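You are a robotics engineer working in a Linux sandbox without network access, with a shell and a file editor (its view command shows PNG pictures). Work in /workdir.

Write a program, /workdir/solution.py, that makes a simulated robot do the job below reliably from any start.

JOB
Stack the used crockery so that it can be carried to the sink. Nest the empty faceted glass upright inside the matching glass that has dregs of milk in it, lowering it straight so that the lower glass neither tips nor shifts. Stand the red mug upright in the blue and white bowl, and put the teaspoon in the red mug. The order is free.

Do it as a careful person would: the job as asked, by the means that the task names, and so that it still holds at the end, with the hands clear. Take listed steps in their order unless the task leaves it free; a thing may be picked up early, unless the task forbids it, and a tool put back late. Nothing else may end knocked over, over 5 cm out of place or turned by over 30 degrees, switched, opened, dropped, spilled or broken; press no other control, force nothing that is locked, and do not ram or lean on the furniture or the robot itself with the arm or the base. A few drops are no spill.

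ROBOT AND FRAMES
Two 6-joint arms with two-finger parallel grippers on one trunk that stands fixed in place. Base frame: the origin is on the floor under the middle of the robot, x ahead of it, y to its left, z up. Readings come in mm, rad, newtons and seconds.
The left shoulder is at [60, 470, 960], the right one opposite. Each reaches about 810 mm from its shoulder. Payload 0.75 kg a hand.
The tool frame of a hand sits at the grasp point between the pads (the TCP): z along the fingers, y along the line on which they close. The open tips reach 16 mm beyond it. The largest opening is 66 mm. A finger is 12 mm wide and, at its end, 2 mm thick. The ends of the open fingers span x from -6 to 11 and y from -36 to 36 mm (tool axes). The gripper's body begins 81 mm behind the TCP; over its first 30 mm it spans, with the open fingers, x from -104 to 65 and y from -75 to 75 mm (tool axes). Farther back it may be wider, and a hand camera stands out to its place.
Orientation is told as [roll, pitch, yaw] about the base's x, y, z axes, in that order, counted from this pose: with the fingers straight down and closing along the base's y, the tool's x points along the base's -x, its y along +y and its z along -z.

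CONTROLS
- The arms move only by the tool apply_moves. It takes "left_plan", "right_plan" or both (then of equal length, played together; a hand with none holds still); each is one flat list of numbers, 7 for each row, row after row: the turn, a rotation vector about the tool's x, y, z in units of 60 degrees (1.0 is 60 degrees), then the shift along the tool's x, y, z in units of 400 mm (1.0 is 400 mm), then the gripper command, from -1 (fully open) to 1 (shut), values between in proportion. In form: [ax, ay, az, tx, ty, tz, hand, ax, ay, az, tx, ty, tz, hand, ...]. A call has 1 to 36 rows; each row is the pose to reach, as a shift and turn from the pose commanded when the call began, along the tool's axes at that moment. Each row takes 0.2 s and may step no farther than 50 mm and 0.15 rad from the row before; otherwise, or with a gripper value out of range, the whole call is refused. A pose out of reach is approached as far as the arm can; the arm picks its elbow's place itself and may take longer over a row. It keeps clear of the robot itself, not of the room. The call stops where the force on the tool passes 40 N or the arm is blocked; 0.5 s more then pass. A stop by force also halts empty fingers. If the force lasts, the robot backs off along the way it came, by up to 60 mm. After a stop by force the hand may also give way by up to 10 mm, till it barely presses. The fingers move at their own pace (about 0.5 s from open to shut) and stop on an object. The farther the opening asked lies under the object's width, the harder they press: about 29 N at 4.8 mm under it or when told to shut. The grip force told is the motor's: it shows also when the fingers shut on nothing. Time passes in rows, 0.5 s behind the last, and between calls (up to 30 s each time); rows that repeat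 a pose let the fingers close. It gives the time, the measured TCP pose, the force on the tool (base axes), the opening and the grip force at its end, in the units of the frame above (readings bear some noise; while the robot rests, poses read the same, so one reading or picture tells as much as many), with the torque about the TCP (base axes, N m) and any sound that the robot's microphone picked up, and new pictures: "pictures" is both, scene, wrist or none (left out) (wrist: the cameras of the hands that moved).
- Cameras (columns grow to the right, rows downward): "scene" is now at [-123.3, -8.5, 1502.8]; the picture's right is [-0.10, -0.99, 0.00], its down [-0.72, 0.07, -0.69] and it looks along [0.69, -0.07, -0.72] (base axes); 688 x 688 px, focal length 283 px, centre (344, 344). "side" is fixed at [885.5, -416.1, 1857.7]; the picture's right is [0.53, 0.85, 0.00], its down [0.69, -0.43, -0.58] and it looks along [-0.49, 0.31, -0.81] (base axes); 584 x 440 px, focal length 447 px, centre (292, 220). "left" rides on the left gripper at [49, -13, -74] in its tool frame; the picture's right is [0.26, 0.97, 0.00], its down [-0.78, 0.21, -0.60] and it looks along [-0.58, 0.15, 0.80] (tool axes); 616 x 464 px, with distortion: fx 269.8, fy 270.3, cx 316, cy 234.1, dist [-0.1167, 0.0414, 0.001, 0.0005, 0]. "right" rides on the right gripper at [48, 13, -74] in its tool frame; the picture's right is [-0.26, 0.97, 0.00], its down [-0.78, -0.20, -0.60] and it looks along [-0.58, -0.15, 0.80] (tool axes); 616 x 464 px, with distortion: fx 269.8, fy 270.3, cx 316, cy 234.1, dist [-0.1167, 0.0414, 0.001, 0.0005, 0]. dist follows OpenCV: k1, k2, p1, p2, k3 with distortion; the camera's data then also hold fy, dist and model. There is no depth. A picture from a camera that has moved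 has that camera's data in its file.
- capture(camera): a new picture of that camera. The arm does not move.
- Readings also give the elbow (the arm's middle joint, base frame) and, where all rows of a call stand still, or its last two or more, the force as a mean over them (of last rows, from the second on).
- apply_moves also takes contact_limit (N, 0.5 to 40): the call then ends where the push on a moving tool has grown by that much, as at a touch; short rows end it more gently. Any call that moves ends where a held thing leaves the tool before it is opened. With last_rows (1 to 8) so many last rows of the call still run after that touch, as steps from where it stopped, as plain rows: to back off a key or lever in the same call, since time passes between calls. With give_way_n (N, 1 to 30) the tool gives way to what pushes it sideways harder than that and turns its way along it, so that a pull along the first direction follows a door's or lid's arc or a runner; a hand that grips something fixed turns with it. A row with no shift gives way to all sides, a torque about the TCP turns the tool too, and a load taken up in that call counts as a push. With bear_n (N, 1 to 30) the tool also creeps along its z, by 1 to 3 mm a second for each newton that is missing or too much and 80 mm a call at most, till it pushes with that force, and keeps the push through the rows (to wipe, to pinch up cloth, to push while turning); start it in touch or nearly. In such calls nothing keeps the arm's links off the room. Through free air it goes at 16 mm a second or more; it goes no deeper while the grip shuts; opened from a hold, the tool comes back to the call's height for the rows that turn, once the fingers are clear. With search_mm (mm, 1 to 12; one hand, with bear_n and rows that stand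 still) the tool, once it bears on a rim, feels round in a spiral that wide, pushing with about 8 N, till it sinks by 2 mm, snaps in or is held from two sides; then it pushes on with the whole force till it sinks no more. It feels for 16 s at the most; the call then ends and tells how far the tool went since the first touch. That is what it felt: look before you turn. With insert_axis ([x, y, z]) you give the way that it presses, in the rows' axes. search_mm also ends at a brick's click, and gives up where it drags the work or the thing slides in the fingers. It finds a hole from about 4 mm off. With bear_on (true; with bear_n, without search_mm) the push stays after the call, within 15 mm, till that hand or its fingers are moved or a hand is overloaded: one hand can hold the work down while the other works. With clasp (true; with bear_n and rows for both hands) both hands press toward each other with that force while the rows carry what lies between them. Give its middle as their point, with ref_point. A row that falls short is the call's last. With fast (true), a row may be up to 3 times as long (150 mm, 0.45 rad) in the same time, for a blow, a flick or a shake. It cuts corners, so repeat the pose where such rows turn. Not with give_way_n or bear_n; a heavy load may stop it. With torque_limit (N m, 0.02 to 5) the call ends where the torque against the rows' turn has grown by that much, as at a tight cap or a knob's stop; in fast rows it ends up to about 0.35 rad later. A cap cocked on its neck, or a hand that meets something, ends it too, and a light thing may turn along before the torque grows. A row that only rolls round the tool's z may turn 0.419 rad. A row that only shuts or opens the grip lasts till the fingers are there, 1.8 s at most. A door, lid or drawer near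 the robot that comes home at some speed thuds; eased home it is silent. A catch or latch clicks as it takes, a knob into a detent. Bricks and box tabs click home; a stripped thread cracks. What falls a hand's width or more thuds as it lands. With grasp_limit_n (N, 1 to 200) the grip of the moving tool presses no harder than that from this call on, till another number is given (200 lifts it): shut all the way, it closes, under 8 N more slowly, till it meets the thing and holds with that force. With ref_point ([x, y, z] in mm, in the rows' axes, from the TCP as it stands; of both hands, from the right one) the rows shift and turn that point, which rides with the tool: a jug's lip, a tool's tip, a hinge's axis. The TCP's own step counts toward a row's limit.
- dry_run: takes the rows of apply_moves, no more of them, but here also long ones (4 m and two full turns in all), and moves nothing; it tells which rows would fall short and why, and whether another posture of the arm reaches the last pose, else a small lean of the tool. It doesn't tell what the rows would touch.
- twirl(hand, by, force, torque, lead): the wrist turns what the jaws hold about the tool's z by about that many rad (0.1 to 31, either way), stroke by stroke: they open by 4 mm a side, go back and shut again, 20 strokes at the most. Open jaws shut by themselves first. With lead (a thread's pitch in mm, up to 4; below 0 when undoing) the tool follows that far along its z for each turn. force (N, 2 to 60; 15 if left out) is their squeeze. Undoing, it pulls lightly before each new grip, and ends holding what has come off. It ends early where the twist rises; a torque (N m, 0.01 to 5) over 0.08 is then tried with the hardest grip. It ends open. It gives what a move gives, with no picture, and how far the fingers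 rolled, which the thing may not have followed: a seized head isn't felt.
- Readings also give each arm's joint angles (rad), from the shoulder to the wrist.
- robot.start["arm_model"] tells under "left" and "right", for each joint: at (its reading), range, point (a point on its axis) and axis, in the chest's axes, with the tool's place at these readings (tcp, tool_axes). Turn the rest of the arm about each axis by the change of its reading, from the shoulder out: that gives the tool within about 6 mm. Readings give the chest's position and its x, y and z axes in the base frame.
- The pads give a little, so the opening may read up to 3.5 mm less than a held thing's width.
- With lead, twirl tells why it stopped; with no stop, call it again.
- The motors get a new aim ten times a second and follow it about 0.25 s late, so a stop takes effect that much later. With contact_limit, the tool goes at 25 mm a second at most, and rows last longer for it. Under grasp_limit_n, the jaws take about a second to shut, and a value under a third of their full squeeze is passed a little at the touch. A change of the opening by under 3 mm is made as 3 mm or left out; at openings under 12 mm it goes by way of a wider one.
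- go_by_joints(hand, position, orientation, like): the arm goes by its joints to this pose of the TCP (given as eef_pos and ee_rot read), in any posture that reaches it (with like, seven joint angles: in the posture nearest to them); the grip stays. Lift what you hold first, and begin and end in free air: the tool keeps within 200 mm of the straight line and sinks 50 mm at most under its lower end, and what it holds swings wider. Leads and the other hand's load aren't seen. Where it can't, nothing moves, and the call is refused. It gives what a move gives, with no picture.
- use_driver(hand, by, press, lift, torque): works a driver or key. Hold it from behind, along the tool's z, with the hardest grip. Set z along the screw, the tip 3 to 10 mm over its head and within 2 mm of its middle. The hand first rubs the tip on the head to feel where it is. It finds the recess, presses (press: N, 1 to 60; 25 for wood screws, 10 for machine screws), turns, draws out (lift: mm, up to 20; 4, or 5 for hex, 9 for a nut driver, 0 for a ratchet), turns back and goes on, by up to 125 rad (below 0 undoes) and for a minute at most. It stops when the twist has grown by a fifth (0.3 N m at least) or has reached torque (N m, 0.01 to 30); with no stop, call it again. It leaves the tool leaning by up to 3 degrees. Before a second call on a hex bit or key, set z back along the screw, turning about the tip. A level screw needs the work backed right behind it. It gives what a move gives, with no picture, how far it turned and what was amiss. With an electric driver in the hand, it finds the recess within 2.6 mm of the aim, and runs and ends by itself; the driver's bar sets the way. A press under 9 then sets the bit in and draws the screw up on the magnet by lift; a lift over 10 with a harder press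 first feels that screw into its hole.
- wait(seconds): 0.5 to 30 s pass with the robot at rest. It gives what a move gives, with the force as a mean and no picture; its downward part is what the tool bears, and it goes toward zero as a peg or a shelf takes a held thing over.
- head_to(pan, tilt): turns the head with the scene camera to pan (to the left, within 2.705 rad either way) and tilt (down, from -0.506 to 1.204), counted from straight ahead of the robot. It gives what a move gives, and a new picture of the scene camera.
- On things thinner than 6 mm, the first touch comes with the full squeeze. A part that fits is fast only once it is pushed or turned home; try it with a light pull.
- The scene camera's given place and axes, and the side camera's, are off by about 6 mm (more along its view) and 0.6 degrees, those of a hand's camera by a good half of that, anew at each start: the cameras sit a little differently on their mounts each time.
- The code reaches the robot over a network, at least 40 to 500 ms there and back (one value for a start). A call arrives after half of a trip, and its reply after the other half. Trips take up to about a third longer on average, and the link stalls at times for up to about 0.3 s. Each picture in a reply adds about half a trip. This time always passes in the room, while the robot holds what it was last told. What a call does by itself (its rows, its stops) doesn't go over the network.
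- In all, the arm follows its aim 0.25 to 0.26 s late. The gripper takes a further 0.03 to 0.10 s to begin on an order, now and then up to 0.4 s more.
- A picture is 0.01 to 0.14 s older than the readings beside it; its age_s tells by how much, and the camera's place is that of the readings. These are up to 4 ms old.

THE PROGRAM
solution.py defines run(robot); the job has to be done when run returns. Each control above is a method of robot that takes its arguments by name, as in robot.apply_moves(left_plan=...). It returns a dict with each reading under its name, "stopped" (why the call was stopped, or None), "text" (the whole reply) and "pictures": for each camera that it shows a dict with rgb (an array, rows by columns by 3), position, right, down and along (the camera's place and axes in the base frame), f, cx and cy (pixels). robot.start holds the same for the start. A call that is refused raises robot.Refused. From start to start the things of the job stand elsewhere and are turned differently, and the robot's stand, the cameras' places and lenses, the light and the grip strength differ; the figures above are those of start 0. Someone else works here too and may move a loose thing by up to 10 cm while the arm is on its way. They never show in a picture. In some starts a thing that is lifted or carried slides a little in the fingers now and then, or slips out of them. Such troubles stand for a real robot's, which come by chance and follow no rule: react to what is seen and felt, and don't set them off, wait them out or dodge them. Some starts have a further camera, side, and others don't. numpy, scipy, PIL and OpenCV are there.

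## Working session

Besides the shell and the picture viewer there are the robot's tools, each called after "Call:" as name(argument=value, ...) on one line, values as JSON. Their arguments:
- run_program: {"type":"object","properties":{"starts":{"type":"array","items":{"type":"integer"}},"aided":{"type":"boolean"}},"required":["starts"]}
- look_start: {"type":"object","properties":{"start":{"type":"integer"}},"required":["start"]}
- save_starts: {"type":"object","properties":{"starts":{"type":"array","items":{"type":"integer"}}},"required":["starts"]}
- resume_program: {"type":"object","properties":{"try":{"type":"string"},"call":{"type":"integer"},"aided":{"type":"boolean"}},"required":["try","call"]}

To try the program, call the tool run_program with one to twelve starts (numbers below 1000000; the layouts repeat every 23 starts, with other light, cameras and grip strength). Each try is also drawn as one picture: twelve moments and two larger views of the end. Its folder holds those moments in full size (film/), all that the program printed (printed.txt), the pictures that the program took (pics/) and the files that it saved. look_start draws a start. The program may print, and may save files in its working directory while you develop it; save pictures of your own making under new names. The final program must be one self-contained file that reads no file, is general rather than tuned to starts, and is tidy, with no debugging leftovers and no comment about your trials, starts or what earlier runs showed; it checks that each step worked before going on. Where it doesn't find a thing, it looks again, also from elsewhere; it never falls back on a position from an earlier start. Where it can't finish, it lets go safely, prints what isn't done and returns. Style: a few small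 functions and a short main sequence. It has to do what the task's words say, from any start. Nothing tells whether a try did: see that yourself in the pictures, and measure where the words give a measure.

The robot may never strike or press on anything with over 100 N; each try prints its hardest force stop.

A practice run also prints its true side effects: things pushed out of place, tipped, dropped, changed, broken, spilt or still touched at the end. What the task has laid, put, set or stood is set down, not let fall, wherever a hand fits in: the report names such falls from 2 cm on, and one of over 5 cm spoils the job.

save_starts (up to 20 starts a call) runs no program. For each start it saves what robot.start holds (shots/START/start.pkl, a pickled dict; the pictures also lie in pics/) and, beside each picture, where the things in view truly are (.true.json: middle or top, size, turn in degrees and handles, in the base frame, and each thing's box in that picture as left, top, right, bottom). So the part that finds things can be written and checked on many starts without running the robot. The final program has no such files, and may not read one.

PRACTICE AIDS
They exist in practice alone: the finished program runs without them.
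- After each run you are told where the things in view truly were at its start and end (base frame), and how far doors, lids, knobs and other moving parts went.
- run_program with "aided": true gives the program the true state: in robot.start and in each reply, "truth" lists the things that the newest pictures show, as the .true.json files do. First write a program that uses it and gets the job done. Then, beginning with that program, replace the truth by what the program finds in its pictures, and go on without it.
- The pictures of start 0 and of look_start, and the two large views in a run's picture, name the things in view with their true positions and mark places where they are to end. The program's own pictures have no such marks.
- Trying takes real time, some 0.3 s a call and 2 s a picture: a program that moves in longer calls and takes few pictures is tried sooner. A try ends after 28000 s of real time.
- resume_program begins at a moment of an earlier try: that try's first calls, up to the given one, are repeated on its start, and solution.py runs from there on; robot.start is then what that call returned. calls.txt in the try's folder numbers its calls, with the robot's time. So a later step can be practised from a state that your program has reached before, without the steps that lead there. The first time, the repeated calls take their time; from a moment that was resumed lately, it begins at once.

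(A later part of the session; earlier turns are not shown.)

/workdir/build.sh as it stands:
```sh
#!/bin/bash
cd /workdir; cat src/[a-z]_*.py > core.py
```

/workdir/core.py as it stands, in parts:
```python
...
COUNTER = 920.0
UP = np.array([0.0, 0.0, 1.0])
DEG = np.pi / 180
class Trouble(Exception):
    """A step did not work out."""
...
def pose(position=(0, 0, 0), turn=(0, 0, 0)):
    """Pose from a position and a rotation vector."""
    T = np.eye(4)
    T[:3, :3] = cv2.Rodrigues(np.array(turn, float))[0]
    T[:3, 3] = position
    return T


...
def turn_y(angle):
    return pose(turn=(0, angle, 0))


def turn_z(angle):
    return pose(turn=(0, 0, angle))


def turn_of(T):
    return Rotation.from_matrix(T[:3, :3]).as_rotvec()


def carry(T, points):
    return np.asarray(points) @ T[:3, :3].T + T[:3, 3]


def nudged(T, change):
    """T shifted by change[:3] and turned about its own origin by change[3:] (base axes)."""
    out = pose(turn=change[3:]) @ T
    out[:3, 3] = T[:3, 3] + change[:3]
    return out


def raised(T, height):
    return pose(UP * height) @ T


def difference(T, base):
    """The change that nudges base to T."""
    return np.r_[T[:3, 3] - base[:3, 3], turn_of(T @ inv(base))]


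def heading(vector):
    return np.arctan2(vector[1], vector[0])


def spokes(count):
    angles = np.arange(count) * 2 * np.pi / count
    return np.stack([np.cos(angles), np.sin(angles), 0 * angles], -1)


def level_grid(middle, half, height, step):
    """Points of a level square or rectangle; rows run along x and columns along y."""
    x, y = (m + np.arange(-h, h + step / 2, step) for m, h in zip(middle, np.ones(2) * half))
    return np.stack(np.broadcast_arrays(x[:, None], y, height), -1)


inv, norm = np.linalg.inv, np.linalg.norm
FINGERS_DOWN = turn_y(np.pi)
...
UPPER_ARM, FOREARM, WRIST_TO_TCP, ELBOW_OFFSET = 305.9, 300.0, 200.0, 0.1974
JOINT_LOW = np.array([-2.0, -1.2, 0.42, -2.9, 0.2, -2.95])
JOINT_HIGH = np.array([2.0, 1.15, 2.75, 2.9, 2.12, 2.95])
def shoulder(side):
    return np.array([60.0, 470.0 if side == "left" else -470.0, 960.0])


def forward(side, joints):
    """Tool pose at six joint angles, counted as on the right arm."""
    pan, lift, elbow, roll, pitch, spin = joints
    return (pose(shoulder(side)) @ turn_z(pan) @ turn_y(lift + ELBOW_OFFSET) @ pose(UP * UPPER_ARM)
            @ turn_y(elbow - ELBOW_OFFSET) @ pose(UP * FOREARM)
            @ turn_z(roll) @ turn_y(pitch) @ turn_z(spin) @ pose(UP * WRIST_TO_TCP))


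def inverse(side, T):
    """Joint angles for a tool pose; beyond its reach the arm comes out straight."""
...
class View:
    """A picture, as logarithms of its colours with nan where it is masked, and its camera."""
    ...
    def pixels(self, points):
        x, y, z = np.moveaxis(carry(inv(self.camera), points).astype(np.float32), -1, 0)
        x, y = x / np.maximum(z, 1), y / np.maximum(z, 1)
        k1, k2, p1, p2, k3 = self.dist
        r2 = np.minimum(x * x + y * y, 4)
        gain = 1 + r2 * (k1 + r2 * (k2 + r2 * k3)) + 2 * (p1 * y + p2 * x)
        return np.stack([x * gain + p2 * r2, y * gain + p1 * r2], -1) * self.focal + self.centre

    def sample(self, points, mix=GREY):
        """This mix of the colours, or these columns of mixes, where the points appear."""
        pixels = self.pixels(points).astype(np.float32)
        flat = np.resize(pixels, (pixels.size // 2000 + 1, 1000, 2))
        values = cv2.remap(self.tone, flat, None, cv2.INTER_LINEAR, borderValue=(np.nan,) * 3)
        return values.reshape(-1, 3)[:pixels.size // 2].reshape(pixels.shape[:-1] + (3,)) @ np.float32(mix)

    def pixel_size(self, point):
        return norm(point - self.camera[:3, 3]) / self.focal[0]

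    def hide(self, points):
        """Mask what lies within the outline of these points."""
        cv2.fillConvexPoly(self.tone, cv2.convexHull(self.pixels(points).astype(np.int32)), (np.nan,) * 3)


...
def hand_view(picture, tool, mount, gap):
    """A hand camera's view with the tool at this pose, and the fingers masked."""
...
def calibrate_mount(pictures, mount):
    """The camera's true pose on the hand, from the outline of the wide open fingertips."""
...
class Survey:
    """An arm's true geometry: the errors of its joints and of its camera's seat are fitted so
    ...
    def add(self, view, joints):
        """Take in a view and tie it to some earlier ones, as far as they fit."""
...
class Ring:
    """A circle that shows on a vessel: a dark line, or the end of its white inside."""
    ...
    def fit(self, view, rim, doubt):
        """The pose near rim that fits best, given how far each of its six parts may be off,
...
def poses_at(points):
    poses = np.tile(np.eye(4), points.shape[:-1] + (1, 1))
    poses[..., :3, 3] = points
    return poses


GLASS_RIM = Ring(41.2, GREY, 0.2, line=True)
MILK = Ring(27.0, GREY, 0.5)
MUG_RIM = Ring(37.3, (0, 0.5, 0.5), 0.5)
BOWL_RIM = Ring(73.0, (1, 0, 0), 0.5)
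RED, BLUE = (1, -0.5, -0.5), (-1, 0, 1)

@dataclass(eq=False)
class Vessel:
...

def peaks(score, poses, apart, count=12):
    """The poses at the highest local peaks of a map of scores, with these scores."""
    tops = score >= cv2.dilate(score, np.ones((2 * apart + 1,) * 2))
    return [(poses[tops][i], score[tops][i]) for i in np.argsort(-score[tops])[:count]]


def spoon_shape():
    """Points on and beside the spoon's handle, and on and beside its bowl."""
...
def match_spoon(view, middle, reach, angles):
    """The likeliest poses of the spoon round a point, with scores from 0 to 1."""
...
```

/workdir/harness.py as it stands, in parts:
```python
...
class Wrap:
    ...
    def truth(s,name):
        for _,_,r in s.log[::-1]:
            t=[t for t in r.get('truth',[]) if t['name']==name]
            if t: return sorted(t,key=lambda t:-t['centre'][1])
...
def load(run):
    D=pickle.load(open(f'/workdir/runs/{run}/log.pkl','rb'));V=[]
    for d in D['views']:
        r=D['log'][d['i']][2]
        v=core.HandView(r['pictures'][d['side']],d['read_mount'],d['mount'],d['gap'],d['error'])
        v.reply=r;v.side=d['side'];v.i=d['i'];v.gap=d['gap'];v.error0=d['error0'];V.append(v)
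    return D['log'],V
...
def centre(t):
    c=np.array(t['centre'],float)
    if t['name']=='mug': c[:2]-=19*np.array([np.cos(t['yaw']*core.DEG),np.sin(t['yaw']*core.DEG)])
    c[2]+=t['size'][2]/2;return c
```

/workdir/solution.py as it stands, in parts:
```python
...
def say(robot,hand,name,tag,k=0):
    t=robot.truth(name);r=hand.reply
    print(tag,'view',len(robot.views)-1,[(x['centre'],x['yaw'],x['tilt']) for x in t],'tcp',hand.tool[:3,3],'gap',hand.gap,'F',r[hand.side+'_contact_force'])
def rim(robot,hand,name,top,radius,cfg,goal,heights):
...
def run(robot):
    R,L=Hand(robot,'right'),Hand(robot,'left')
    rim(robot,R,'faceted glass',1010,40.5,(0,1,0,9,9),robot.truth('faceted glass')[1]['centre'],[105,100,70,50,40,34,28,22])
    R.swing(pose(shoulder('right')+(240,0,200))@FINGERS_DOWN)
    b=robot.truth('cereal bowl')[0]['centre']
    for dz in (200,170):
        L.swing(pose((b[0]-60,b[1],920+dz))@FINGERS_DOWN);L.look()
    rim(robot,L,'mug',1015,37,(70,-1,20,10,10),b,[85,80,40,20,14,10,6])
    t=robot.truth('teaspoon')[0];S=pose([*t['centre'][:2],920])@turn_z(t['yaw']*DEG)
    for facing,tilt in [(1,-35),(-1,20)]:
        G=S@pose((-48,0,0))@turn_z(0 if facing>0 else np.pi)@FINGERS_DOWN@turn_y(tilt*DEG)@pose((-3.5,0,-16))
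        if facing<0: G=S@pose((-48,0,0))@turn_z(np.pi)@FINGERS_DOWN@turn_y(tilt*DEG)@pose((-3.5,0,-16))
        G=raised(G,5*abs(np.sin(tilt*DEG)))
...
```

```bash
cd /workdir
python - <<'E'
s=open('src/c_find.py').read()
a=s.index('@dataclass(eq=False)')
head=s[:a]
tail=s[s.index('def peaks'):]
open('src/c_find.py','w').write(head+tail+'''

def find_edge(view):
    """Where the counter begins: its front is lighter than the cupboard under it."""
    points = level_grid((350, 0), (200, 300), COUNTER - 38, 3)
    rows = np.ma.median(np.ma.masked_invalid(view.sample(points, (0, 0.5, 0.5))), 1)
    return points[(rows[2:] - rows[:-2]).argmax() + 1, 0, 0]
''')
E
cat > src/d_things.py <<'E'


# ---------------------------------------------------------------- the things

STANDING = np.array([5, 5, 1.5, 1e-3, 1e-3, 1e-3])
HELD = np.array([3, 3, 3, 4 * DEG, 4 * DEG, 1e-3])


@dataclass(eq=False)
class Vessel:
    """A round piece of crockery. Its pose is that of the middle of its rim, with x toward a handle."""
    name: str
    ring: Ring
    height: float
    tint: tuple = None
    milk: bool = False
    handle: bool = False
    seat: tuple = None
    gaps: tuple = (1.0, 12.0)
    pose: np.ndarray = None

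    def outline(self):
        rays = spokes(16)
        body = np.r_[rays * (self.ring.radius + 3), rays * self.ring.radius - UP * self.height]
        return np.r_[body, [(78, 0, -15), (78, 0, -60)]] if self.handle else body

    def looks_right(self, view, rim):
        """Whether the vessel with this rim has the colour, or the milk or none, that it should."""
        if self.tint is not None:
            wall = [spokes(36) * (self.ring.radius + 1 - 0.1 * depth) - UP * depth for depth in (0, 3, 10, 25)]
            return (view.sample(carry(rim, wall), self.tint) > 1).any(0).mean() > 0.15
        pool = level_grid(rim[:2, 3], 4 * max(1, view.pixel_size(rim[:3, 3])), MILK_LEVEL, 1.5)
        return np.isfinite(view.sample(pool)).any() and (MILK.score(view, poses_at(pool)).max() > 0.45) == self.milk

    def candidates(self, view, middle, reach):
        """Poses round a point at which the view shows such a vessel, the likeliest first."""
        step = max(1.5, 0.7 * view.pixel_size(middle))
        rims = poses_at(level_grid(middle, reach, middle[2], step))
        score = self.ring.score(view, rims)
        if self.milk:
            score += cv2.dilate(MILK.score(view, raised(rims, MILK_LEVEL - middle[2])), np.ones((7, 7)))
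        return [rim for rim, _ in peaks(score, rims, int(30 / step)) if self.looks_right(view, rim)]

    def measure(self, view, near):
        """The exact pose close to this one, or None if the view does not show the vessel there."""
        rims = poses_at(level_grid((0, 0), 7, 0, 1))
        rim, agreement = self.ring.fit(view, near @ peaks(self.ring.score(view, near @ rims), rims, 1)[0][0],
                                       STANDING)
        return rim if agreement > 0.55 else None

    def measure_held(self, view, near):
        """The pose close to this one of the vessel in the hand, or None if it is not there."""
        changes = np.random.default_rng(0).normal(size=(3000, 6)) * HELD * np.linspace(0, 2, 3000)[:, None]
        rims = poses_at(changes[:, :3])
        rims[:, :3, :3] = Rotation.from_rotvec(changes[:, 3:]).as_matrix()
        rim, agreement = self.ring.fit(view, near @ rims[self.ring.score(view, near @ rims).argmax()], HELD)
        return rim if agreement > 0.5 else None

    def turned(self, views, rim):
        """The rim's pose, turned so that its x points to where the views show a handle."""
        if not self.handle:
            return rim
        bow = np.array([(50, 0, -15), (60, 0, -16), (68, 0, -23), (72, 0, -35), (70, 0, -50), (60, 0, -66)])
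        turns = [rim @ turn_z(angle) for angle in np.arange(0, 360, 4) * DEG]
        points = np.array([[carry(T, bow + (0, aside, 0)) for T in turns] for aside in (0, 13, -13)])
        score = 0
        for view in views:
            on, left, right = np.clip(np.nan_to_num(view.sample(points, self.tint)) - 0.6, 0, 0.6)
            score = score + np.maximum(on - np.maximum(left, right), 0).mean(1)
        return turns[score.argmax()]

    def grasps(self):
        """Ways to pinch the wall at the rim, as (cost, tool pose in the vessel's frame)."""
        radius = self.ring.radius - 0.5
        for azimuth, facing, tilt in itertools.product(range(-165, 181, 15), (1, -1), range(-40, 51, 10)):
            if not self.handle or abs(azimuth) > 50:
                cost = (tilt / (30 if self.handle else 20)) ** 2 + 0.5 * (tilt < 0)
                yield cost, (turn_z(azimuth * DEG) @ pose((radius, 0, -9)) @ turn_z(facing * np.pi / 2)
                             @ FINGERS_DOWN @ turn_y(tilt * DEG) @ pose((-3.5, 0, -8)))

    def seats(self):
        """Poses at rest in the vessel that it goes into, in that one's frame."""
        return [turn_z(angle) @ pose(self.seat) for angle in np.arange(0, 360, 15) * DEG]


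@dataclass(eq=False)
class Spoon:
    """The teaspoon. Its pose is that of the counter under its middle, with x toward its bowl."""
    name: str = "teaspoon"
    height: float = 0.0
    gaps: tuple = (3.0, 14.0)
    pose: np.ndarray = None

    def outline(self):
        return np.array([(x, y * half, z) for x, half in ((-72, 6), (-25, 6), (20, 10), (47, 16), (72, 6))
                         for y in (-1, 1) for z in (0, 14)])

    def candidates(self, view, middle, reach):
        return [T for T, _ in match_spoon(view, middle, reach, np.arange(0, 360, 6) * DEG)]

    def measure(self, view, near):
        T, score = match_spoon(view, near[:3, 3], 6, heading(near[:, 0]) + np.arange(-5, 6) * DEG)[0]
        return T if score > 0.4 else None

    def measure_held(self, view, near):
        return near

    def turned(self, views, T):
        return T

    def grasps(self):
        """Ways to pinch the handle by its edges; fingers that lean toward the bowl suit the mug best."""
        for facing, lean in itertools.product((0, np.pi), range(-50, 46, 5)):
            tilt = lean * DEG * (1 if facing else -1)
            yield (((lean - 25) / 30) ** 2 + 0.3 * (facing > 0),
                   pose((-48, 0, 5 * abs(np.sin(tilt)))) @ turn_z(facing) @ FINGERS_DOWN @ turn_y(tilt)
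                   @ pose((-3.5, 0, -16)))

    def seats(self):
        """Poses with the tip on the mug's floor and the handle leaning toward its rim."""
        return [turn_z(angle) @ pose((16, 0, -89)) @ turn_y(68 * DEG) @ pose((-70, 0, -9))
                for angle in np.arange(0, 360, 15) * DEG]
E
sed -i 's/^RED, BLUE = .*/RED, BLUE = (1.7, -0.85, -0.85), (-10, 0, 10)\nMILK_LEVEL = COUNTER + 17/' src/c_find.py
git mv 2>/dev/null; rm -f src/d_hand.py; cat > src/e_hand.py <<'E'


# ---------------------------------------------------------------- hands

WIDE_OPEN, AJAR = 66.0, 28.0
SAG = np.array([0.0, 0.014, -0.002, 0.0, 0.003, 0.0])
SLACK = np.array([0.002, 0.015, 0.006, 0.0025, 0.0035, 0.003])


class Hand:
    """One arm. Its moves take true poses and allow for the slack that friction gives the joints."""

    def __init__(self, robot, side, edge):
        self.robot, self.side, self.reply = robot, side, robot.start
        self.aim, self.opening, self.sag = self.read, WIDE_OPEN, SAG
        self.load = self.hold = None
        self.open_pictures = [robot.start["pictures"][side]]
        self.told_mount = inv(self.read) @ View(self.open_pictures[0]).camera
        self.survey = Survey(side, self.told_mount, edge)

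    @property
    def read(self):
        T = pose(self.reply[self.side + "_eef_pos"])
        T[:3, :3] = Rotation.from_euler("xyz", self.reply[self.side + "_ee_rot"]).as_matrix()
        return T @ FINGERS_DOWN

    @property
    def joints(self):
        return inverse(self.side, self.read)

    @property
    def tool(self):
        return self.survey.tool(self.joints)

    @property
    def gap(self):
        return self.reply[self.side + "_finger_gap"]

    def room(self, T):
        """How far the tightest joint stays from the end of its working range at this pose."""
        joints = self.survey.joints(T)
        return min((joints - JOINT_LOW).min(), (JOINT_HIGH - joints).min())

    def within_reach(self, T):
        """The pose, drawn level toward the shoulder as far as the arm's length asks for."""
        wrist = carry(T, -UP * WRIST_TO_TCP) - shoulder(self.side)
        excess = max(0, 1 - np.sqrt(max(594 ** 2 - wrist[2] ** 2, 0)) / norm(wrist[:2]))
        return pose(-excess * wrist * (1, 1, 0)) @ T

    def send(self, aims, **options):
        """Command these poses in turn; tells whether the arm got through them without a stop."""
        path = [self.aim]
        for aim in aims:
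            start, change = path[-1], difference(aim, path[-1])
            count = int(max(norm(change[:3]) / 45, norm(change[3:]) / 0.145)) + 1
            path += [nudged(start, change * (i + 1) / count) for i in range(count)]
        for first in range(1, len(path), 36):
            rows = inv(self.aim) @ np.array(path[first:first + 36])
            plan = [np.r_[turn_of(row) / (60 * DEG), row[:3, 3] / 400, 1 - 2 * self.opening / WIDE_OPEN]
                    for row in rows]
            self.reply = self.robot.apply_moves(**{self.side + "_plan": np.ravel(plan).tolist()}, **options)
            self.aim = self.read if self.reply["stopped"] else self.aim @ rows[-1]
            if self.load and not self.load.gaps[0] < self.gap < self.load.gaps[1]:
                raise Trouble(f"the {self.load.name} is not between the fingers")
            if self.reply["stopped"] and "contact_limit" not in options:
                raise Trouble(f"the {self.side} arm {self.reply['stopped']}")
            if self.reply["stopped"]:
                return False
        return True

    def follow(self, path, **options):
        """Go through these joint readings, aiming each joint ahead by as much as it will trail."""
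        start = last = self.joints
        lag, aims = last - inverse(self.side, self.aim), []
        for joints in path:
            weight = np.array([0, 0.015 * joints[1], 0, 0, 0, 0])
            lag = np.clip(lag - 20 * (joints - last), self.sag - SLACK, self.sag + SLACK + 2 * weight)
            aims += [forward(self.side, q - lag) for q in ([joints] if aims else [last, joints])]
            last = joints
        through = self.send(aims + aims[-1:], **options)
        if through and "contact_limit" not in options:
            self.sag = self.sag + 0.7 * (abs(last - start) > 0.002) * np.clip(self.joints - last, -0.02, 0.02)
        return through

    def swing(self, target):
        """Move with all joints turning evenly, and never lower than at the lower end."""
        target = self.within_reach(target)
        start, end = self.joints, self.survey.joints(target)
        floor = min(self.tool[2, 3], target[2, 3])
        count = int(max(abs(end - start).sum() / 0.14, norm((target - self.tool)[:3, 3]) / 25)) + 1
        poses = [self.survey.tool(joints) for joints in np.linspace(start, end, count + 1)[1:]]
        self.follow([self.survey.joints(self.within_reach(raised(T, floor - T[2, 3])) if T[2, 3] < floor else T)
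                     for T in poses])

    def slide(self, target, step=12.0, **options):
        """Move in a straight line, by so many mm a row."""
        start = self.tool
        change = difference(target, start)
        count = int(max(norm(change[:3]) / step, norm(change[3:]) / 0.05)) + 1
        return self.follow([self.survey.joints(nudged(start, change * (i + 1) / count)) for i in range(count)],
                           **options)

    def settle(self, target):
        """Slide to a pose in free air, and correct what is left over."""
        for _ in range(3):
            self.slide(target)
            if norm(difference(target, self.tool) * (1, 1, 0.5, 80, 80, 40)) < 1.3:
                break

    def grip(self, opening):
        self.opening = opening
        self.send([self.aim] * 3)

    def let_go(self):
        self.load, self.sag = None, SAG
        self.grip(AJAR)

    def look(self):
        """Take a picture: empty, the hand learns from it where it is, else how it holds its load."""
        picture = self.robot.capture(camera=self.side)["pictures"][self.side]
        if self.opening == WIDE_OPEN and len(self.open_pictures) < 4:
            self.open_pictures.append(picture)
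            self.survey.mount = calibrate_mount(self.open_pictures, self.told_mount)
        view = hand_view(picture, self.tool, self.survey.mount, self.gap)
        if self.load is None:
            self.survey.add(view, self.joints)
        else:
            held = self.load.measure_held(view, self.tool @ self.hold)
            if held is None:
                raise Trouble(f"the {self.load.name} does not show in the hand")
            self.hold = inv(self.tool) @ held
        return view

    def lookout(self, point, distance, spin=0.0):
        """The steepest pose within easy reach from which the fingers point at this point."""
        outward = pose(point) @ turn_z(heading(point - shoulder(self.side)))
        poses = [outward @ FINGERS_DOWN @ turn_y(-tilt * DEG) @ turn_z(spin) @ pose(-UP * distance)
                 for tilt in range(0, 56, 5)]
        return max(poses, key=lambda T: min(self.room(T), 0.15))

    def park(self):
        self.swing(pose(shoulder(self.side) + (230, 0, 220)) @ FINGERS_DOWN)
E
cat > src/f_plan.py <<'E'


# ---------------------------------------------------------------- planning

HAND_BALLS = np.array([(3.5, side * y, z, radius) for side in (1, -1) for y, z, radius in
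                       ((20, -10, 10), (25, -30, 17), (29, -50, 24), (55, -85, 28))]
                      + [(0, 0, -85, 28), (49, 0, -80, 22), (-50, 0, -110, 35), (-85, 0, -112, 33),
                         (0, 0, -150, 45), (0, 0, -200, 45)])


def clearance(points, radii, things):
    """The least gap between these balls and the things, each taken as an upright cylinder."""
    gaps = [100.0]
    for thing in things:
        outline = carry(thing.pose, thing.outline())
        middle, radius = cv2.minEnclosingCircle(outline[:, :2].astype(np.float32))
        aside, above = norm(points[:, :2] - middle, axis=1) - radius, points[:, 2] - outline[:, 2].max()
        gaps.append((np.hypot(np.maximum(aside, 0), np.maximum(above, 0)) - radii).min())
    return min(gaps)


def pose_cost(hand, T, others):
    """How awkward it is for the hand to come down to this pose; infinite if it cannot."""
    room = min(hand.room(T), hand.room(raised(T, 28)), hand.room(hand.within_reach(raised(T, 110))) + 0.1)
    if room < 0:
        return np.inf
    balls, radii = carry(T, HAND_BALLS[:, :3]), HAND_BALLS[:, 3]
    gap = min(clearance(balls, radii, others), (balls[:, 2] - radii).min() - COUNTER + 8)
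    return np.inf if gap < 3 else 4 * max(0.3 - room, 0) + max(20 - gap, 0) / 10


def best_goal(hand, hold, goals, others):
    """The cheapest of these poses to bring a load to that is held so, as (cost, goal)."""
    costs = [pose_cost(hand, goal @ inv(hold), others) for goal in goals]
    travels = [abs(hand.survey.joints(goal @ inv(hold)) - hand.joints).max() for goal in goals]
    best = np.argmin(np.add(costs, 0.2 * np.array(travels)))
    return costs[best], goals[best]


def best_grasp(hands, thing, goals, others):
    """The hand and grasp that take a thing to one of these goals most easily, or None."""
    options = [(cost + pose_cost(hand, thing.pose @ grasp, others), hand, grasp)
               for hand in hands for cost, grasp in thing.grasps()]
    best, choice = np.inf, None
    for cost, hand, grasp in sorted(options, key=lambda option: option[0]):
        if cost >= best:
            break
        cost += best_goal(hand, inv(grasp), goals, others)[0]
        if cost < best:
            best, choice = cost, (hand, grasp)
    return choice
E
./build.sh; cat > t14.py <<'E'
from harness import *
from core import *
from t12 import truth
import time
class R: pass
for s in range(23):
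    r=R();r.start=pickle.load(open(f'shots/{s}/start.pkl','rb'));T=truth(s);t0=time.time()
    H=[Hand(r,x,300) for x in('left','right')]
    K=dict(bowl=Vessel('bowl',BOWL_RIM,68,tint=BLUE),mug=Vessel('mug',MUG_RIM,95,tint=RED,handle=True,seat=(-4,0,41)),milk=Vessel('m',GLASS_RIM,90,milk=True),glass=Vessel('g',GLASS_RIM,90,seat=(0,0,27)),spoon=Spoon())
    for n,k in K.items():
        c=centre(T[n]);c[2]=920+k.height;k.pose=pose(c)@turn_z(T[n]['yaw']*DEG)
    out=[]
    for a,b in(('glass','milk'),('mug','bowl'),('spoon','mug')):
        th=K[a];oth=[k for k in K.values() if k is not th];goals=[K[b].pose@x for x in th.seats()]
        c=best_grasp(H,th,goals,oth)
        if c is None: out.append(f'{a} NONE');th.pose=goals[0];continue
        h,g=c;G=th.pose@g;gc,goal=best_goal(h,inv(g),goals,oth);E=goal@g
        out.append(f'{a} {h.side[0]} tilt {np.arcsin(G[2,0])/DEG:.0f} spin {h.survey.joints(G)[5]:.1f} c {pose_cost(h,G,oth):.1f}->{gc:.1f} {h.survey.joints(E)[3:].round(1)}');th.pose=goal
    print(s,' | '.join(out),round(time.time()-t0,1))
E
python t14.py
```

```text
0 glass r tilt 10 spin 2.4 c 0.1->0.0 [0.1 1.5 2.1] | mug l tilt 40 spin -2.6 c 0.1->0.0 [-0.7  1.6 -1.2] | spoon NONE 0.8
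1 glass r tilt 10 spin 2.5 c 0.1->0.0 [0.2 1.5 1.5] | mug l tilt -0 spin 2.3 c 0.0->0.0 [ 0.   1.4 -1.6] | spoon l tilt -15 spin 1.7 c 0.0->0.0 [-0.9  1.6 -1.2] 0.6
2 glass r tilt -0 spin -1.7 c 0.2->0.0 [ 0.   1.5 -0.1] | mug l tilt 10 spin 2.5 c 0.0->0.0 [0.2 1.5 1.2] | spoon l tilt -25 spin -0.0 c 0.0->0.0 [0.7 1.6 1.3] 0.5
3 glass r tilt 10 spin -2.1 c 0.1->0.0 [-0.2  1.5 -1.7] | mug l tilt 10 spin 2.5 c 0.1->0.0 [-0.2  1.5 -1.7] | spoon l tilt -15 spin 2.6 c 0.0->0.0 [-0.9  1.7 -1.2] 0.6
4 glass r tilt -0 spin 0.1 c 0.0->0.0 [ 0.   1.5 -0.3] | mug l tilt 10 spin 2.4 c 0.1->0.0 [0.2 1.5 1.1] | spoon l tilt -25 spin 1.3 c 0.0->0.0 [-0.7  1.6 -1.3] 0.6
5 glass r tilt -0 spin 1.6 c 0.2->0.0 [-0.   1.5  0.7] | mug l tilt 20 spin -2.3 c 0.1->0.0 [-0.3  1.5 -1.4] | spoon l tilt -25 spin 1.4 c 0.0->0.0 [0.8 1.5 1.4] 0.5
6 glass r tilt -0 spin -0.5 c 0.0->0.0 [-0.   1.5  0.3] | mug l tilt 10 spin -2.6 c 0.1->0.0 [-0.2  1.5 -1.3] | spoon l tilt -0 spin 0.7 c 1.0->0.4 [-1.1  1.7 -1.1] 0.6
7 glass r tilt 10 spin 2.3 c 0.1->0.0 [0.2 1.5 1.5] | mug l tilt 40 spin -2.7 c 0.8->0.0 [-0.7  1.5 -1.3] | spoon l tilt 45 spin -1.8 c 2.3->0.0 [ 0.2  1.2 -0.5] 0.6
8 glass r tilt -0 spin 2.5 c 0.0->0.0 [-0.   1.5  1.5] | mug l tilt 20 spin 2.7 c 0.4->0.0 [0.3 1.5 1.2] | spoon l tilt -25 spin 0.7 c 0.0->0.0 [-0.7  1.6 -1.3] 0.7
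9 glass r tilt 10 spin 2.0 c 0.0->0.0 [0.1 1.5 2.2] | mug l tilt 20 spin -2.4 c 0.3->0.0 [-0.3  1.6 -1.2] | spoon l tilt -5 spin 0.8 c 0.1->0.1 [1.  1.6 1.1] 0.7
10 glass r tilt 10 spin 2.1 c 0.1->0.0 [0.2 1.5 1.4] | mug l tilt 20 spin 2.6 c 0.1->0.0 [0.3 1.5 1.3] | spoon l tilt -10 spin -2.4 c 0.0->0.0 [-1.   1.5 -1.2] 0.6
11 glass r tilt -0 spin 2.0 c 0.0->0.0 [ 0.   1.5 -0.3] | mug l tilt 10 spin 2.2 c 0.1->0.0 [0.1 1.5 1. ] | spoon l tilt -25 spin -1.4 c 0.0->0.0 [0.7 1.6 1.3] 0.6
12 glass r tilt 10 spin 2.6 c 0.0->0.1 [0.1 1.5 2.3] | mug l tilt 20 spin -2.3 c 0.1->0.0 [-0.3  1.5 -1.3] | spoon l tilt -20 spin 1.0 c 0.0->0.0 [-0.8  1.5 -1.4] 0.8
13 glass r tilt -0 spin -0.7 c 0.0->0.1 [ 0.   1.5 -1.2] | mug l tilt 10 spin -2.2 c 0.1->0.0 [-0.2  1.5 -1.5] | spoon l tilt -5 spin -2.8 c 0.6->0.1 [-1.   1.7 -1.2] 0.8
14 glass r tilt 10 spin -2.0 c 0.1->0.0 [-0.1  1.5 -2.1] | mug l tilt 10 spin -2.0 c 0.1->0.0 [-0.2  1.5 -1.4] | spoon l tilt -15 spin -2.8 c 0.8->0.0 [-1.   1.1 -1.6] 0.6
15 glass r tilt 10 spin -1.6 c 0.0->0.1 [-0.1  1.6 -2.5] | mug l tilt 40 spin -2.8 c 1.0->0.0 [-0.7  1.6 -1.2] | spoon l tilt 5 spin -2.5 c 0.7->1.1 [1.2 1.6 1.1] 0.8
16 glass r tilt 10 spin -2.2 c 0.0->0.1 [-0.1  1.5 -2.4] | mug l tilt 10 spin -2.1 c 0.1->0.0 [-0.2  1.5 -1.3] | spoon l tilt -0 spin 0.1 c 0.1->1.1 [ 1.6  0.6 -1.8] 0.8
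17 glass r tilt 20 spin -2.5 c 0.1->0.0 [-0.3  1.5 -1.4] | mug l tilt 20 spin -2.5 c 0.1->0.0 [-0.3  1.5 -1.3] | spoon NONE 0.9
18 glass r tilt 10 spin 2.6 c 0.1->0.0 [0.2 1.5 1.4] | mug l tilt 10 spin 2.4 c 0.1->0.0 [0.1 1.5 0.9] | spoon l tilt -25 spin 0.6 c 0.0->0.0 [0.7 1.6 1.2] 0.6
19 glass r tilt 10 spin -2.7 c 0.1->0.1 [-0.1  1.5 -2.4] | mug l tilt 30 spin -2.6 c 0.1->0.0 [-0.5  1.4 -1.5] | spoon l tilt -5 spin 2.6 c 0.1->0.1 [1.1 1.5 1.3] 0.6
20 glass r tilt -0 spin -1.8 c 0.0->0.0 [-0.   1.5  1.9] | mug l tilt 10 spin -2.6 c 0.1->0.0 [-0.1  1.6 -1. ] | spoon l tilt -10 spin 0.3 c 0.3->1.5 [ 1.5  1.3 -2.1] 0.8
21 glass r tilt 10 spin -2.5 c 0.1->0.0 [-0.2  1.5 -1.5] | mug l tilt 10 spin -2.3 c 0.1->0.0 [-0.2  1.5 -1.7] | spoon l tilt -10 spin -2.3 c 0.1->0.0 [-1.   1.6 -1.3] 0.6
22 glass r tilt -0 spin -2.3 c 0.0->0.0 [-0.   1.5  0.1] | mug r tilt 40 spin 1.5 c 0.0->0.4 [0.3 1.  2.7] | spoon r tilt -10 spin -1.0 c 0.0->0.2 [0.6 0.8 2.4] 1.7
```

```bash
cd /workdir && python - <<'E'
s=open('src/e_hand.py').read()
a=s.index('    def swing');b=s.index('    def slide')
s=s[:a]+'''    def lifted(self, T, floor):
        """The pose, raised till the fingertips and the load are no lower than this floor."""
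        return self.within_reach(raised(T, max(0, floor - self.lowest(T))))

    def lowest(self, T):
        points = carry(self.hold, self.load.outline()) if self.load else [(0, 0, 16)]
        return carry(T, points)[:, 2].min()

    def swing(self, target):
        """Move with all joints turning evenly, and never lower than at the lower end."""
        target = self.within_reach(target)
        start, end = self.joints, self.survey.joints(target)
        floor = min(self.lowest(self.tool), self.lowest(target))
        count = int(max(abs(end - start).sum() / 0.14, norm((target - self.tool)[:3, 3]) / 25)) + 1
        self.follow([self.survey.joints(self.lifted(self.survey.tool(joints), floor))
                     for joints in np.linspace(start, end, count + 1)[1:]])

'''+s[b:]
s=s.replace('''    def park(self):
        self.swing(pose(shoulder(self.side) + (230, 0, 220)) @ FINGERS_DOWN)
''','''    def park(self):
        home = pose(shoulder(self.side) + (230, 0, 210)) @ FINGERS_DOWN
        if norm(difference(home, self.tool) * (1, 1, 1, 200, 200, 200)) > 50:
            self.swing(home)

    def calibrate(self):
        """Look at the counter from several poses till the pictures fit together."""
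        for ahead, aside, distance, spin in ((90, 90, 230, 0), (120, 110, 190, 0.3), (130, 90, 190, -0.6),
                                             (150, 150, 200, 0), (160, 200, 180, 0.5), (120, 180, 220, 0)):
            y = shoulder(self.side)[1]
            self.swing(self.lookout(np.array([self.survey.edge + ahead, y - np.sign(y) * aside, COUNTER]),
                                    distance, spin))
            self.look()
            if len(self.survey.matches) > 1:
                return
        raise Trouble(f"the {self.side} camera cannot make out the counter")
''')
s=s.replace('''        return max(poses, key=lambda T: min(self.room(T), 0.15))''','''        return self.lifted(max(poses, key=lambda T: min(self.room(T), 0.15)), CLEAR_OF_ALL)''')
s=s.replace("WIDE_OPEN, AJAR = 66.0, 28.0\n","WIDE_OPEN, AJAR = 66.0, 28.0\nCLEAR_OF_ALL = COUNTER + 160\n")
open('src/e_hand.py','w').write(s)
s=open('src/d_things.py').read()
s=s.replace('''        rims = poses_at(level_grid((0, 0), 7, 0, 1))
        rim, agreement = self.ring.fit(view, near @ peaks(self.ring.score(view, near @ rims), rims, 1)[0][0],
                                       STANDING)
''','''        rims = near @ poses_at(level_grid((0, 0), 10, 0, 1))
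        rim, agreement = self.ring.fit(view, peaks(self.ring.score(view, rims), rims, 1)[0][0],
                                       HELD if self.is_raised(near) else STANDING)
''')
s=s.replace('''    def looks_right(''','''    def is_raised(self, rim):
        return rim[2, 3] > COUNTER + self.height + 7

    def looks_right(''')
s=s.replace('''        return np.isfinite(view.sample(pool)).any() and (MILK.score(view, poses_at(pool)).max() > 0.45) == self.milk
''','''        milk = MILK.score(view, poses_at(pool)).max() > 0.45
        return np.isfinite(view.sample(pool)).any() and milk == (self.milk or self.is_raised(rim))
''')
s=s.replace('''    gaps: tuple = (1.0, 12.0)
    pose: np.ndarray = None
''','''    pose: np.ndarray = None
    gaps = (1.0, 12.0)
    wrist = (0, 0, 0)
''')
s=s.replace('''    name: str = "teaspoon"
    height: float = 0.0
    gaps: tuple = (3.0, 14.0)
    pose: np.ndarray = None
''','''    pose: np.ndarray = None
    name, height = "teaspoon", 0.0
    gaps = (3.0, 14.0)
    wrist = (-150, 0, 0)
''')
s=s.replace('''    def seats(self):
        """Poses at rest in''','''    def rests_at(self, view, goal):
        """Whether the view shows the vessel standing at this goal."""
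        found = self.measure(view, goal)
        if found is None:
            return False
        self.pose = found
        return abs(found[2, 3] - goal[2, 3]) < 7 and found[2, 2] > np.cos(10 * DEG)

    def seats(self):
        """Poses at rest in''')
s=s.replace('''    def seats(self):
        """Poses with the tip''','''    def rests_at(self, view, goal):
        return True

    def seats(self):
        """Poses with the tip''')
open('src/d_things.py','w').write(s)
E
cat > src/g_job.py <<'E'


# ---------------------------------------------------------------- the job

class Kitchen:
    """The hands, and what is known of the counter and the things on it."""

    def __init__(self, robot, things):
        self.robot, self.things = robot, things
        self.edge = find_edge(View(robot.head_to(pan=0.0, tilt=0.8)["pictures"]["scene"]))
        self.hands = [Hand(robot, side, self.edge) for side in ("left", "right")]

    def others(self, thing):
        return [other for other in self.things if other is not thing and other.pose is not None]

    def hand_near(self, point, liked=None):
        """The hand to look at a point with; the other one gets out of its way."""
        hand = min(self.hands, key=lambda h: norm(point - shoulder(h.side)) - 200 * (h is liked))
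        self.make_way_for(hand)
        return hand

    def make_way_for(self, hand):
        for other in self.hands:
            if other is not hand:
                other.park()

    def overview(self, thing):
        """Poses at which the head camera may show a thing, the likeliest first."""
        view = View(self.robot.capture(camera="scene")["pictures"]["scene"])
        for other in self.others(thing) if isinstance(thing, Spoon) else ():
            view.hide(carry(other.pose, other.outline() * 1.2))
        return thing.candidates(view, np.array([self.edge + 160, 0, COUNTER + thing.height]), (150, 600))[:3]

    def guesses(self, thing):
        """Points round which to look for a thing: its last place, then ever less likely ones."""
        if thing.pose is not None:
            yield thing.pose[:3, 3]
        self.make_way_for(next((hand for hand in self.hands if hand.load), None))
        yield from (T[:3, 3] for T in self.overview(thing))
        for y, ahead in itertools.product(range(-500, 501, 200), (70, 210)):
            yield np.array([self.edge + ahead, y, COUNTER + thing.height])

    def free_places(self, thing):
        """Poses in which a thing could stand on the counter, well clear of the others."""
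        places = [pose((self.edge + ahead, y, COUNTER + thing.height)) @ turn_z(yaw * DEG) for ahead, y, yaw
                  in itertools.product((60, 100, 140, 180), range(-400, 401, 50), range(0, 360, 30))]
        outlines = [carry(T, thing.outline()) for T in places]
        return [T for T, outline in zip(places, outlines)
                if outline[:, 0].min() > self.edge + 25 and clearance(outline, 0, self.others(thing)) > 45]


def locate(kitchen, thing, liked):
    """Find a thing with an empty hand's camera and measure it from close by; gives that hand."""
    for guess in kitchen.guesses(thing):
        hand = kitchen.hand_near(guess, liked)
        hand.swing(hand.lookout(guess, 200))
        wide = hand.look()
        for near in thing.candidates(wide, guess, 130)[:3]:
            if (near := thing.measure(wide, near)) is None:
                continue
            hand.swing(hand.lookout(near[:3, 3], 130, 1.2 if hand.side == "right" else -1.2))
            close = hand.look()
            if (found := thing.measure(close, near)) is not None:
                thing.pose = thing.turned([wide, close], found)
                return hand
    raise Trouble(f"the {thing.name} is nowhere to be seen")


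def plan(kitchen, thing, target):
    """The hand and grasp for a thing, and the stopovers to choose from if it needs one."""
    others = kitchen.others(thing)
    if choice := best_grasp(kitchen.hands, thing, target.pose @ thing.seats(), others):
        return *choice, None
    base = min((shoulder(hand.side) for hand in kitchen.hands), key=lambda at: norm(at - target.pose[:3, 3]))
    places = sorted(kitchen.free_places(thing), key=lambda T: max(norm(carry(T, thing.wrist) - base), 380)
                    + 0.2 * norm((T - thing.pose)[:3, 3]))
    for first in range(0, len(places), 36):
        if choice := best_grasp(kitchen.hands, thing, places[first:first + 36], others):
            return *choice, places[first:first + 36]
    raise Trouble(f"no hand can take the {thing.name} where it stands")


def pick_up(kitchen, hand, thing, grasp):
    """Come down on a thing while watching it, take it, and lift it over its neighbours."""
    for move, height in ((hand.swing, 95), (hand.slide, 50)):
        move(hand.within_reach(raised(thing.pose @ grasp, height)))
        if (found := thing.measure(hand.look(), thing.pose)) is None:
            raise Trouble(f"the {thing.name} is no longer where it was")
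        thing.pose = found
    hand.grip(AJAR)
    hand.settle(raised(thing.pose @ grasp, 24))
    hand.slide(thing.pose @ grasp, 5)
    hand.grip(0)
    hand.load, hand.hold = thing, inv(hand.tool) @ thing.pose
    hand.slide(raised(hand.tool, 25), 4)
    hand.look()
    hand.slide(hand.lifted(hand.tool, headroom(kitchen, thing)))


def headroom(kitchen, thing):
    """A height at which a thing clears all others that stand near it."""
    tops = [other.pose[2, 3] for other in kitchen.others(thing) if norm((other.pose - thing.pose)[:2, 3]) < 450]
    return max(tops, default=COUNTER + 30) + 20


def sight(kitchen, hand, target):
    """Find the target again, looking past the load in the hand."""
    load, view = hand.load, hand.look()
    view.hide(carry(hand.tool @ hand.hold, load.outline()))
    for guess in itertools.islice(kitchen.guesses(target), 4):
        there = pose(guess - target.pose[:3, 3]) @ target.pose
        goal = best_goal(hand, hand.hold, there @ load.seats(), kitchen.others(load))[1]
        over = hand.lifted(goal @ inv(hand.hold), guess[2] + 30)
        peeks = [hand.within_reach(pose(shift) @ over) for far in (60, 110) for shift in spokes(12) * far]
        shown = [np.isfinite(view.sample(carry(view.camera @ inv(T @ hand.survey.mount) @ there, target.outline())))
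                 .mean() - (hand.room(T) < 0) for T in peeks]
        hand.swing(peeks[np.argmax(shown)])
        view = hand.look()
        view.hide(carry(hand.tool @ hand.hold, load.outline()))
        for near in itertools.chain([there], target.candidates(view, guess, 130)[:3]):
            if (found := target.measure(view, near)) is not None:
                target.pose = found
                return
    raise Trouble(f"the {target.name} is no longer to be seen")


def hover(kitchen, hand, goals, floor):
    """Bring the load over the easiest of these goals, and give that goal."""
    cost, goal = best_goal(hand, hand.hold, goals, kitchen.others(hand.load))
    if cost == np.inf:
        raise Trouble(f"the {hand.side} hand cannot reach where the {hand.load.name} is to go")
    hand.swing(hand.lifted(goal @ inv(hand.hold), floor))
    return goal


def set_down(hand, goal):
    """Lower the load straight till it is borne, let go, and draw the hand up."""
    thing = hand.load
    hand.settle(hand.lifted(goal @ inv(hand.hold), hand.lowest(hand.tool) - 8))
    hand.slide(raised(goal @ inv(hand.hold), 30), 6, contact_limit=14)
    hand.look()
    hand.settle(raised(goal @ inv(hand.hold), 12))
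    hand.slide(raised(goal @ inv(hand.hold), -6), 1.5, contact_limit=5)
    if (hand.tool @ hand.hold - goal)[2, 3] > 7:
        raise Trouble(f"the {thing.name} does not go down")
    thing.pose = goal
    hand.let_go()
    hand.slide(raised(hand.tool, 25), 5)
    withdraw(hand)


def withdraw(hand):
    hand.slide(hand.lifted(hand.tool, CLEAR_OF_ALL))
    hand.grip(WIDE_OPEN)


def put(kitchen, thing, target):
    """Put a thing into its target, or at least nearer to it; tells whether it is in."""
    seen_by = locate(kitchen, thing, locate(kitchen, target, None))
    hand, grasp, stopovers = plan(kitchen, thing, target)
    if hand is not seen_by:
        locate(kitchen, thing, hand)
    kitchen.make_way_for(hand)
    pick_up(kitchen, hand, thing, grasp)
    if stopovers:
        set_down(hand, hover(kitchen, hand, stopovers, hand.lowest(hand.tool)))
        return False
    sight(kitchen, hand, target)
    goal = hover(kitchen, hand, target.pose @ thing.seats(), target.pose[2, 3] + 25)
    hand.look()
    set_down(hand, goal)
    hand.swing(hand.lookout(goal[:3, 3], 150))
    return thing.rests_at(hand.look(), goal)


def recover(kitchen):
    """After trouble, set down what is still held and bring the hands clear."""
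    for hand in kitchen.hands:
        if hand.load and hand.load.gaps[0] < hand.gap < hand.load.gaps[1]:
            thing = hand.load
            hand.slide(hand.lifted(hand.tool, headroom(kitchen, thing)))
            places = sorted(kitchen.free_places(thing), key=lambda T: norm((T - thing.pose)[:3, 3]))
            set_down(hand, hover(kitchen, hand, places[:60], hand.lowest(hand.tool)))
        if hand.opening < WIDE_OPEN or hand.lowest(hand.tool) < CLEAR_OF_ALL - 10:
            hand.let_go()
            withdraw(hand)


def carry_out(kitchen, thing, target):
    for _ in range(6):
        try:
            if put(kitchen, thing, target):
                return True
        except Trouble as trouble:
            print(f"Trying again, as {trouble}.")
            recover(kitchen)
    return False


def run(robot):
    glass = Vessel("empty glass", GLASS_RIM, 90, seat=(0, 0, 27))
    milk_glass = Vessel("glass with milk", GLASS_RIM, 90, milk=True)
    mug = Vessel("red mug", MUG_RIM, 95, tint=RED, handle=True, seat=(-4, 0, 41))
    bowl = Vessel("bowl", BOWL_RIM, 68, tint=BLUE)
    spoon = Spoon()
    kitchen = Kitchen(robot, [bowl, mug, milk_glass, glass, spoon])
    kitchen.make_way_for(None)
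    for thing in kitchen.things:
        thing.pose = next(iter(kitchen.overview(thing)), None)
    for hand in kitchen.hands:
        hand.calibrate()
    for thing, target in ((glass, milk_glass), (mug, bowl), (spoon, mug)):
        if not carry_out(kitchen, thing, target):
            print(f"Not done: the {thing.name} is not in the {target.name}.")
    kitchen.make_way_for(None)
E
cat > harness.py <<'E'
import pickle,sys,numpy as np,traceback,time,cv2
np.set_printoptions(suppress=True,precision=1,linewidth=220)
import core
DEG=core.DEG
class Wrap:
    def __init__(s,robot):
        s._r=robot;s.start=robot.start;s.Refused=robot.Refused;s.last=robot.start;s.n=0;s.tr={};s.pic=None;s.t=0;s.note(robot.start)
    def note(s,r):
        s.t=r.get('time',s.t)
        for n in set(t['name'] for t in r.get('truth',[])): s.tr[n]=sorted([t for t in r['truth'] if t['name']==n and 'centre' in t],key=lambda t:-t['centre'][1])
        s.now=[t for t in r.get('truth',[]) if t['name'] in NAMES.values()]
    def __getattr__(s,n):
        f=getattr(s._r,n)
        def g(**k):
            r=f(**k);s.n+=1;s.last=r;s.note(r)
            if r.get('pictures'): s.pic=list(r['pictures'].values())[0]
            if r.get('stopped'): print('   STOP',s.n,r['stopped'][:200])
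            for l in r['text'].split('\n'):
                if 'sound' in l or 'heard' in l: print('   SOUND',s.n,l)
            return r
        return g
NAMES={'empty glass':'faceted glass','glass with milk':'faceted glass','red mug':'mug','bowl':'cereal bowl','teaspoon':'teaspoon'}
def centre(t):
    c=np.array(t['centre'],float)
    if t['name']=='mug': c[:2]-=19*np.array([np.cos(t['yaw']*DEG),np.sin(t['yaw']*DEG)])
    c[2]+=t['size'][2]/2*(-1 if t['name']=='teaspoon' else 1);return c
def desc(T): return 'None' if T is None else f'{T[:3,3]} yaw {core.heading(T[:,0])/DEG:.0f} tilt {np.arccos(min(1,T[2,2]))/DEG:.1f}'
def wrap(fn):
    def run(robot):
        w=Wrap(robot);views=[];calls=[];t0=time.time()
        def tru(thing,T):
            ts=[t for t in w.now if t['name']==NAMES[thing.name]]
            if not ts or T is None: return ''
            t=min(ts,key=lambda t:core.norm(centre(t)-T[:3,3]));return f'| err {T[:3,3]-centre(t)} true yaw {t["yaw"]} tilt {t["tilt"]}'
        def patch(o,n,after=None,before=None):
            f=getattr(o,n)
            def g(*a,**k):
                if before: before(*a,**k)
                r=f(*a,**k)
                if after: after(r,*a,**k)
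                return r
            setattr(o,n,g)
        def hv(v,pic,tool,mount,gap):
            v.k=len(views);views.append(dict(pic={**pic,'rgb':cv2.imencode('.png',pic['rgb'])[1]},tool=tool,mount=mount,gap=gap,truth=w.now,call=w.n))
        patch(core,'hand_view',hv)
        last={}
        patch(core.Ring,'fit',lambda r,*a:last.update(a=r[1]))
        patch(core,'match_spoon',lambda r,*a:last.update(a=r[0][1]))
        for cls in(core.Vessel,core.Spoon):
            for n in('measure','measure_held'):
                def after(r,th,v,near,n=n):
                    calls.append((n,th.name,v.k,near,r))
                    if n=='measure' or th.name!='teaspoon': print(f' v{v.k} c{w.n} {n[-4:]} {th.name}: a={last.get("a",0):.2f}',desc(r),'' if r is None else f'd {(r-near)[:3,3]}',tru(th,r if r is not None else near))
                patch(cls,n,after)
            patch(cls,'turned',lambda r,th,*a:print('  located',th.name,desc(r),tru(th,r)))
            patch(cls,'rests_at',lambda r,th,*a:print('  rests',th.name,r,[(t['name'],t['centre'],t['tilt']) for t in w.now]))
        def slid(r,h,T,*a,**k):
            if 'contact_limit' in k or (a and a[0]<6): print(f'   slide c{w.n}',a,k,r,'off',core.difference(h.tool,T)*(1,1,1,57,57,57),'F',h.reply[h.side+'_contact_force'],'gap',h.gap)
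        patch(core.Hand,'slide',slid)
        patch(core.Hand,'settle',lambda r,h,T:print(f'   settle c{w.n} off',core.difference(h.tool,T)*(1,1,1,57,57,57)))
        patch(core.Hand,'calibrate',lambda r,h:print('calib',h.side,len(h.survey.views),h.survey.errors[:6]/DEG,(h.survey.mount-h.told_mount)[:3,3]))
        patch(core.Hand,'let_go',before=lambda h:print('  let go',h.load and desc(h.tool@h.hold)))
        patch(core,'plan',lambda r,k,th,t:print(f'PLAN t{w.t:.0f}',th.name,r[0].side,'tilt',round(np.arcsin(r[1][2,0])/DEG),r[0].survey.joints(th.pose@r[1]),'relay' if r[2] else '',r[0].survey.errors[:6]/DEG,r[0].survey.errors[6:9],len(r[0].survey.matches)))
        patch(core.Kitchen,'overview',lambda r,k,th:print('overview',th.name,[T[:2,3].round() for T in r]))
        try: fn(w)
        finally:
            print('END t',w.t,'calls',w.n,'real',round(time.time()-t0))
            pickle.dump(dict(views=views,calls=calls),open('log.pkl','wb'))
    return run
def load(run):
    import glob
    D=pickle.load(open(glob.glob(f'/workdir/runs/{run}*/log.pkl')[0],'rb'))
    class L:
        calls=D['calls'];raw=D['views']
        def __len__(s): return len(D['views'])
        def __getitem__(s,k):
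            d=D['views'][k];pic={**d['pic'],'rgb':cv2.imdecode(d['pic']['rgb'],1)}
            v=core.hand_view(pic,d['tool'],d['mount'],d['gap']);v.rgb=pic['rgb'];v.tool=d['tool'];v.truth=d['truth'];v.gap=d['gap'];v.k=k;return v
    return L()
def sheet(ims,path='/workdir/v/a.png',n=3,size=None):
    ims=[np.ascontiguousarray(np.clip(i,0,255).astype(np.uint8)) for i in ims]
    size=size or ims[0].shape[1::-1]
    ims=[cv2.resize(i,size,interpolation=cv2.INTER_AREA if i.shape[1]>size[0] else cv2.INTER_CUBIC) for i in ims]
    while len(ims)%n: ims.append(ims[0]*0)
    cv2.imwrite(path,np.vstack([np.hstack(ims[i:i+n]) for i in range(0,len(ims),n)])[:,:,::-1])
def label(im,t):
    im=np.ascontiguousarray(np.clip(im,0,255).astype(np.uint8));cv2.putText(im,str(t),(8,24),0,.8,(255,255,0),2);return im
def ortho(v,P): return np.nan_to_num(np.exp(v.sample(P,np.eye(3)))-10)
E
cat > lv.py <<'E'
import sys
from harness import *
from core import *
V=load(sys.argv[1]);idx=[int(a) for a in sys.argv[2:]] or range(len(V))
R={'empty glass':41.2,'glass with milk':41.2,'red mug':37.3,'bowl':73}
ims=[]
for k in idx:
    v=V[k];im=np.clip(v.rgb*1.3,0,255).astype(np.uint8)
    for n,name,j,near,r in V.calls:
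        if j==k:
            P=spokes(30)*R[name] if name in R else np.concatenate([p[0] for p in spoon_shape()])[::4]
            for u in v.pixels(carry(near if r is None else r,P)): cv2.circle(im,tuple(np.clip(u,-99,999).astype(int)),2,(255,0,255) if r is None else (0,255,0),-1)
    ims.append(label(im,k))
n=len(idx)
sheet(ims,n=3 if n<10 else 4 if n<17 else 6,size=(616,464) if n<10 else (462,348) if n<17 else (308,232))
E
cat > dev_solution.py <<'E'
import sys; sys.path.insert(0,'/workdir')
import harness, core
run = harness.wrap(core.run)
E
cp dev_solution.py solution.py; ./build.sh; python -c "import core"
```

```text
(no output)
```

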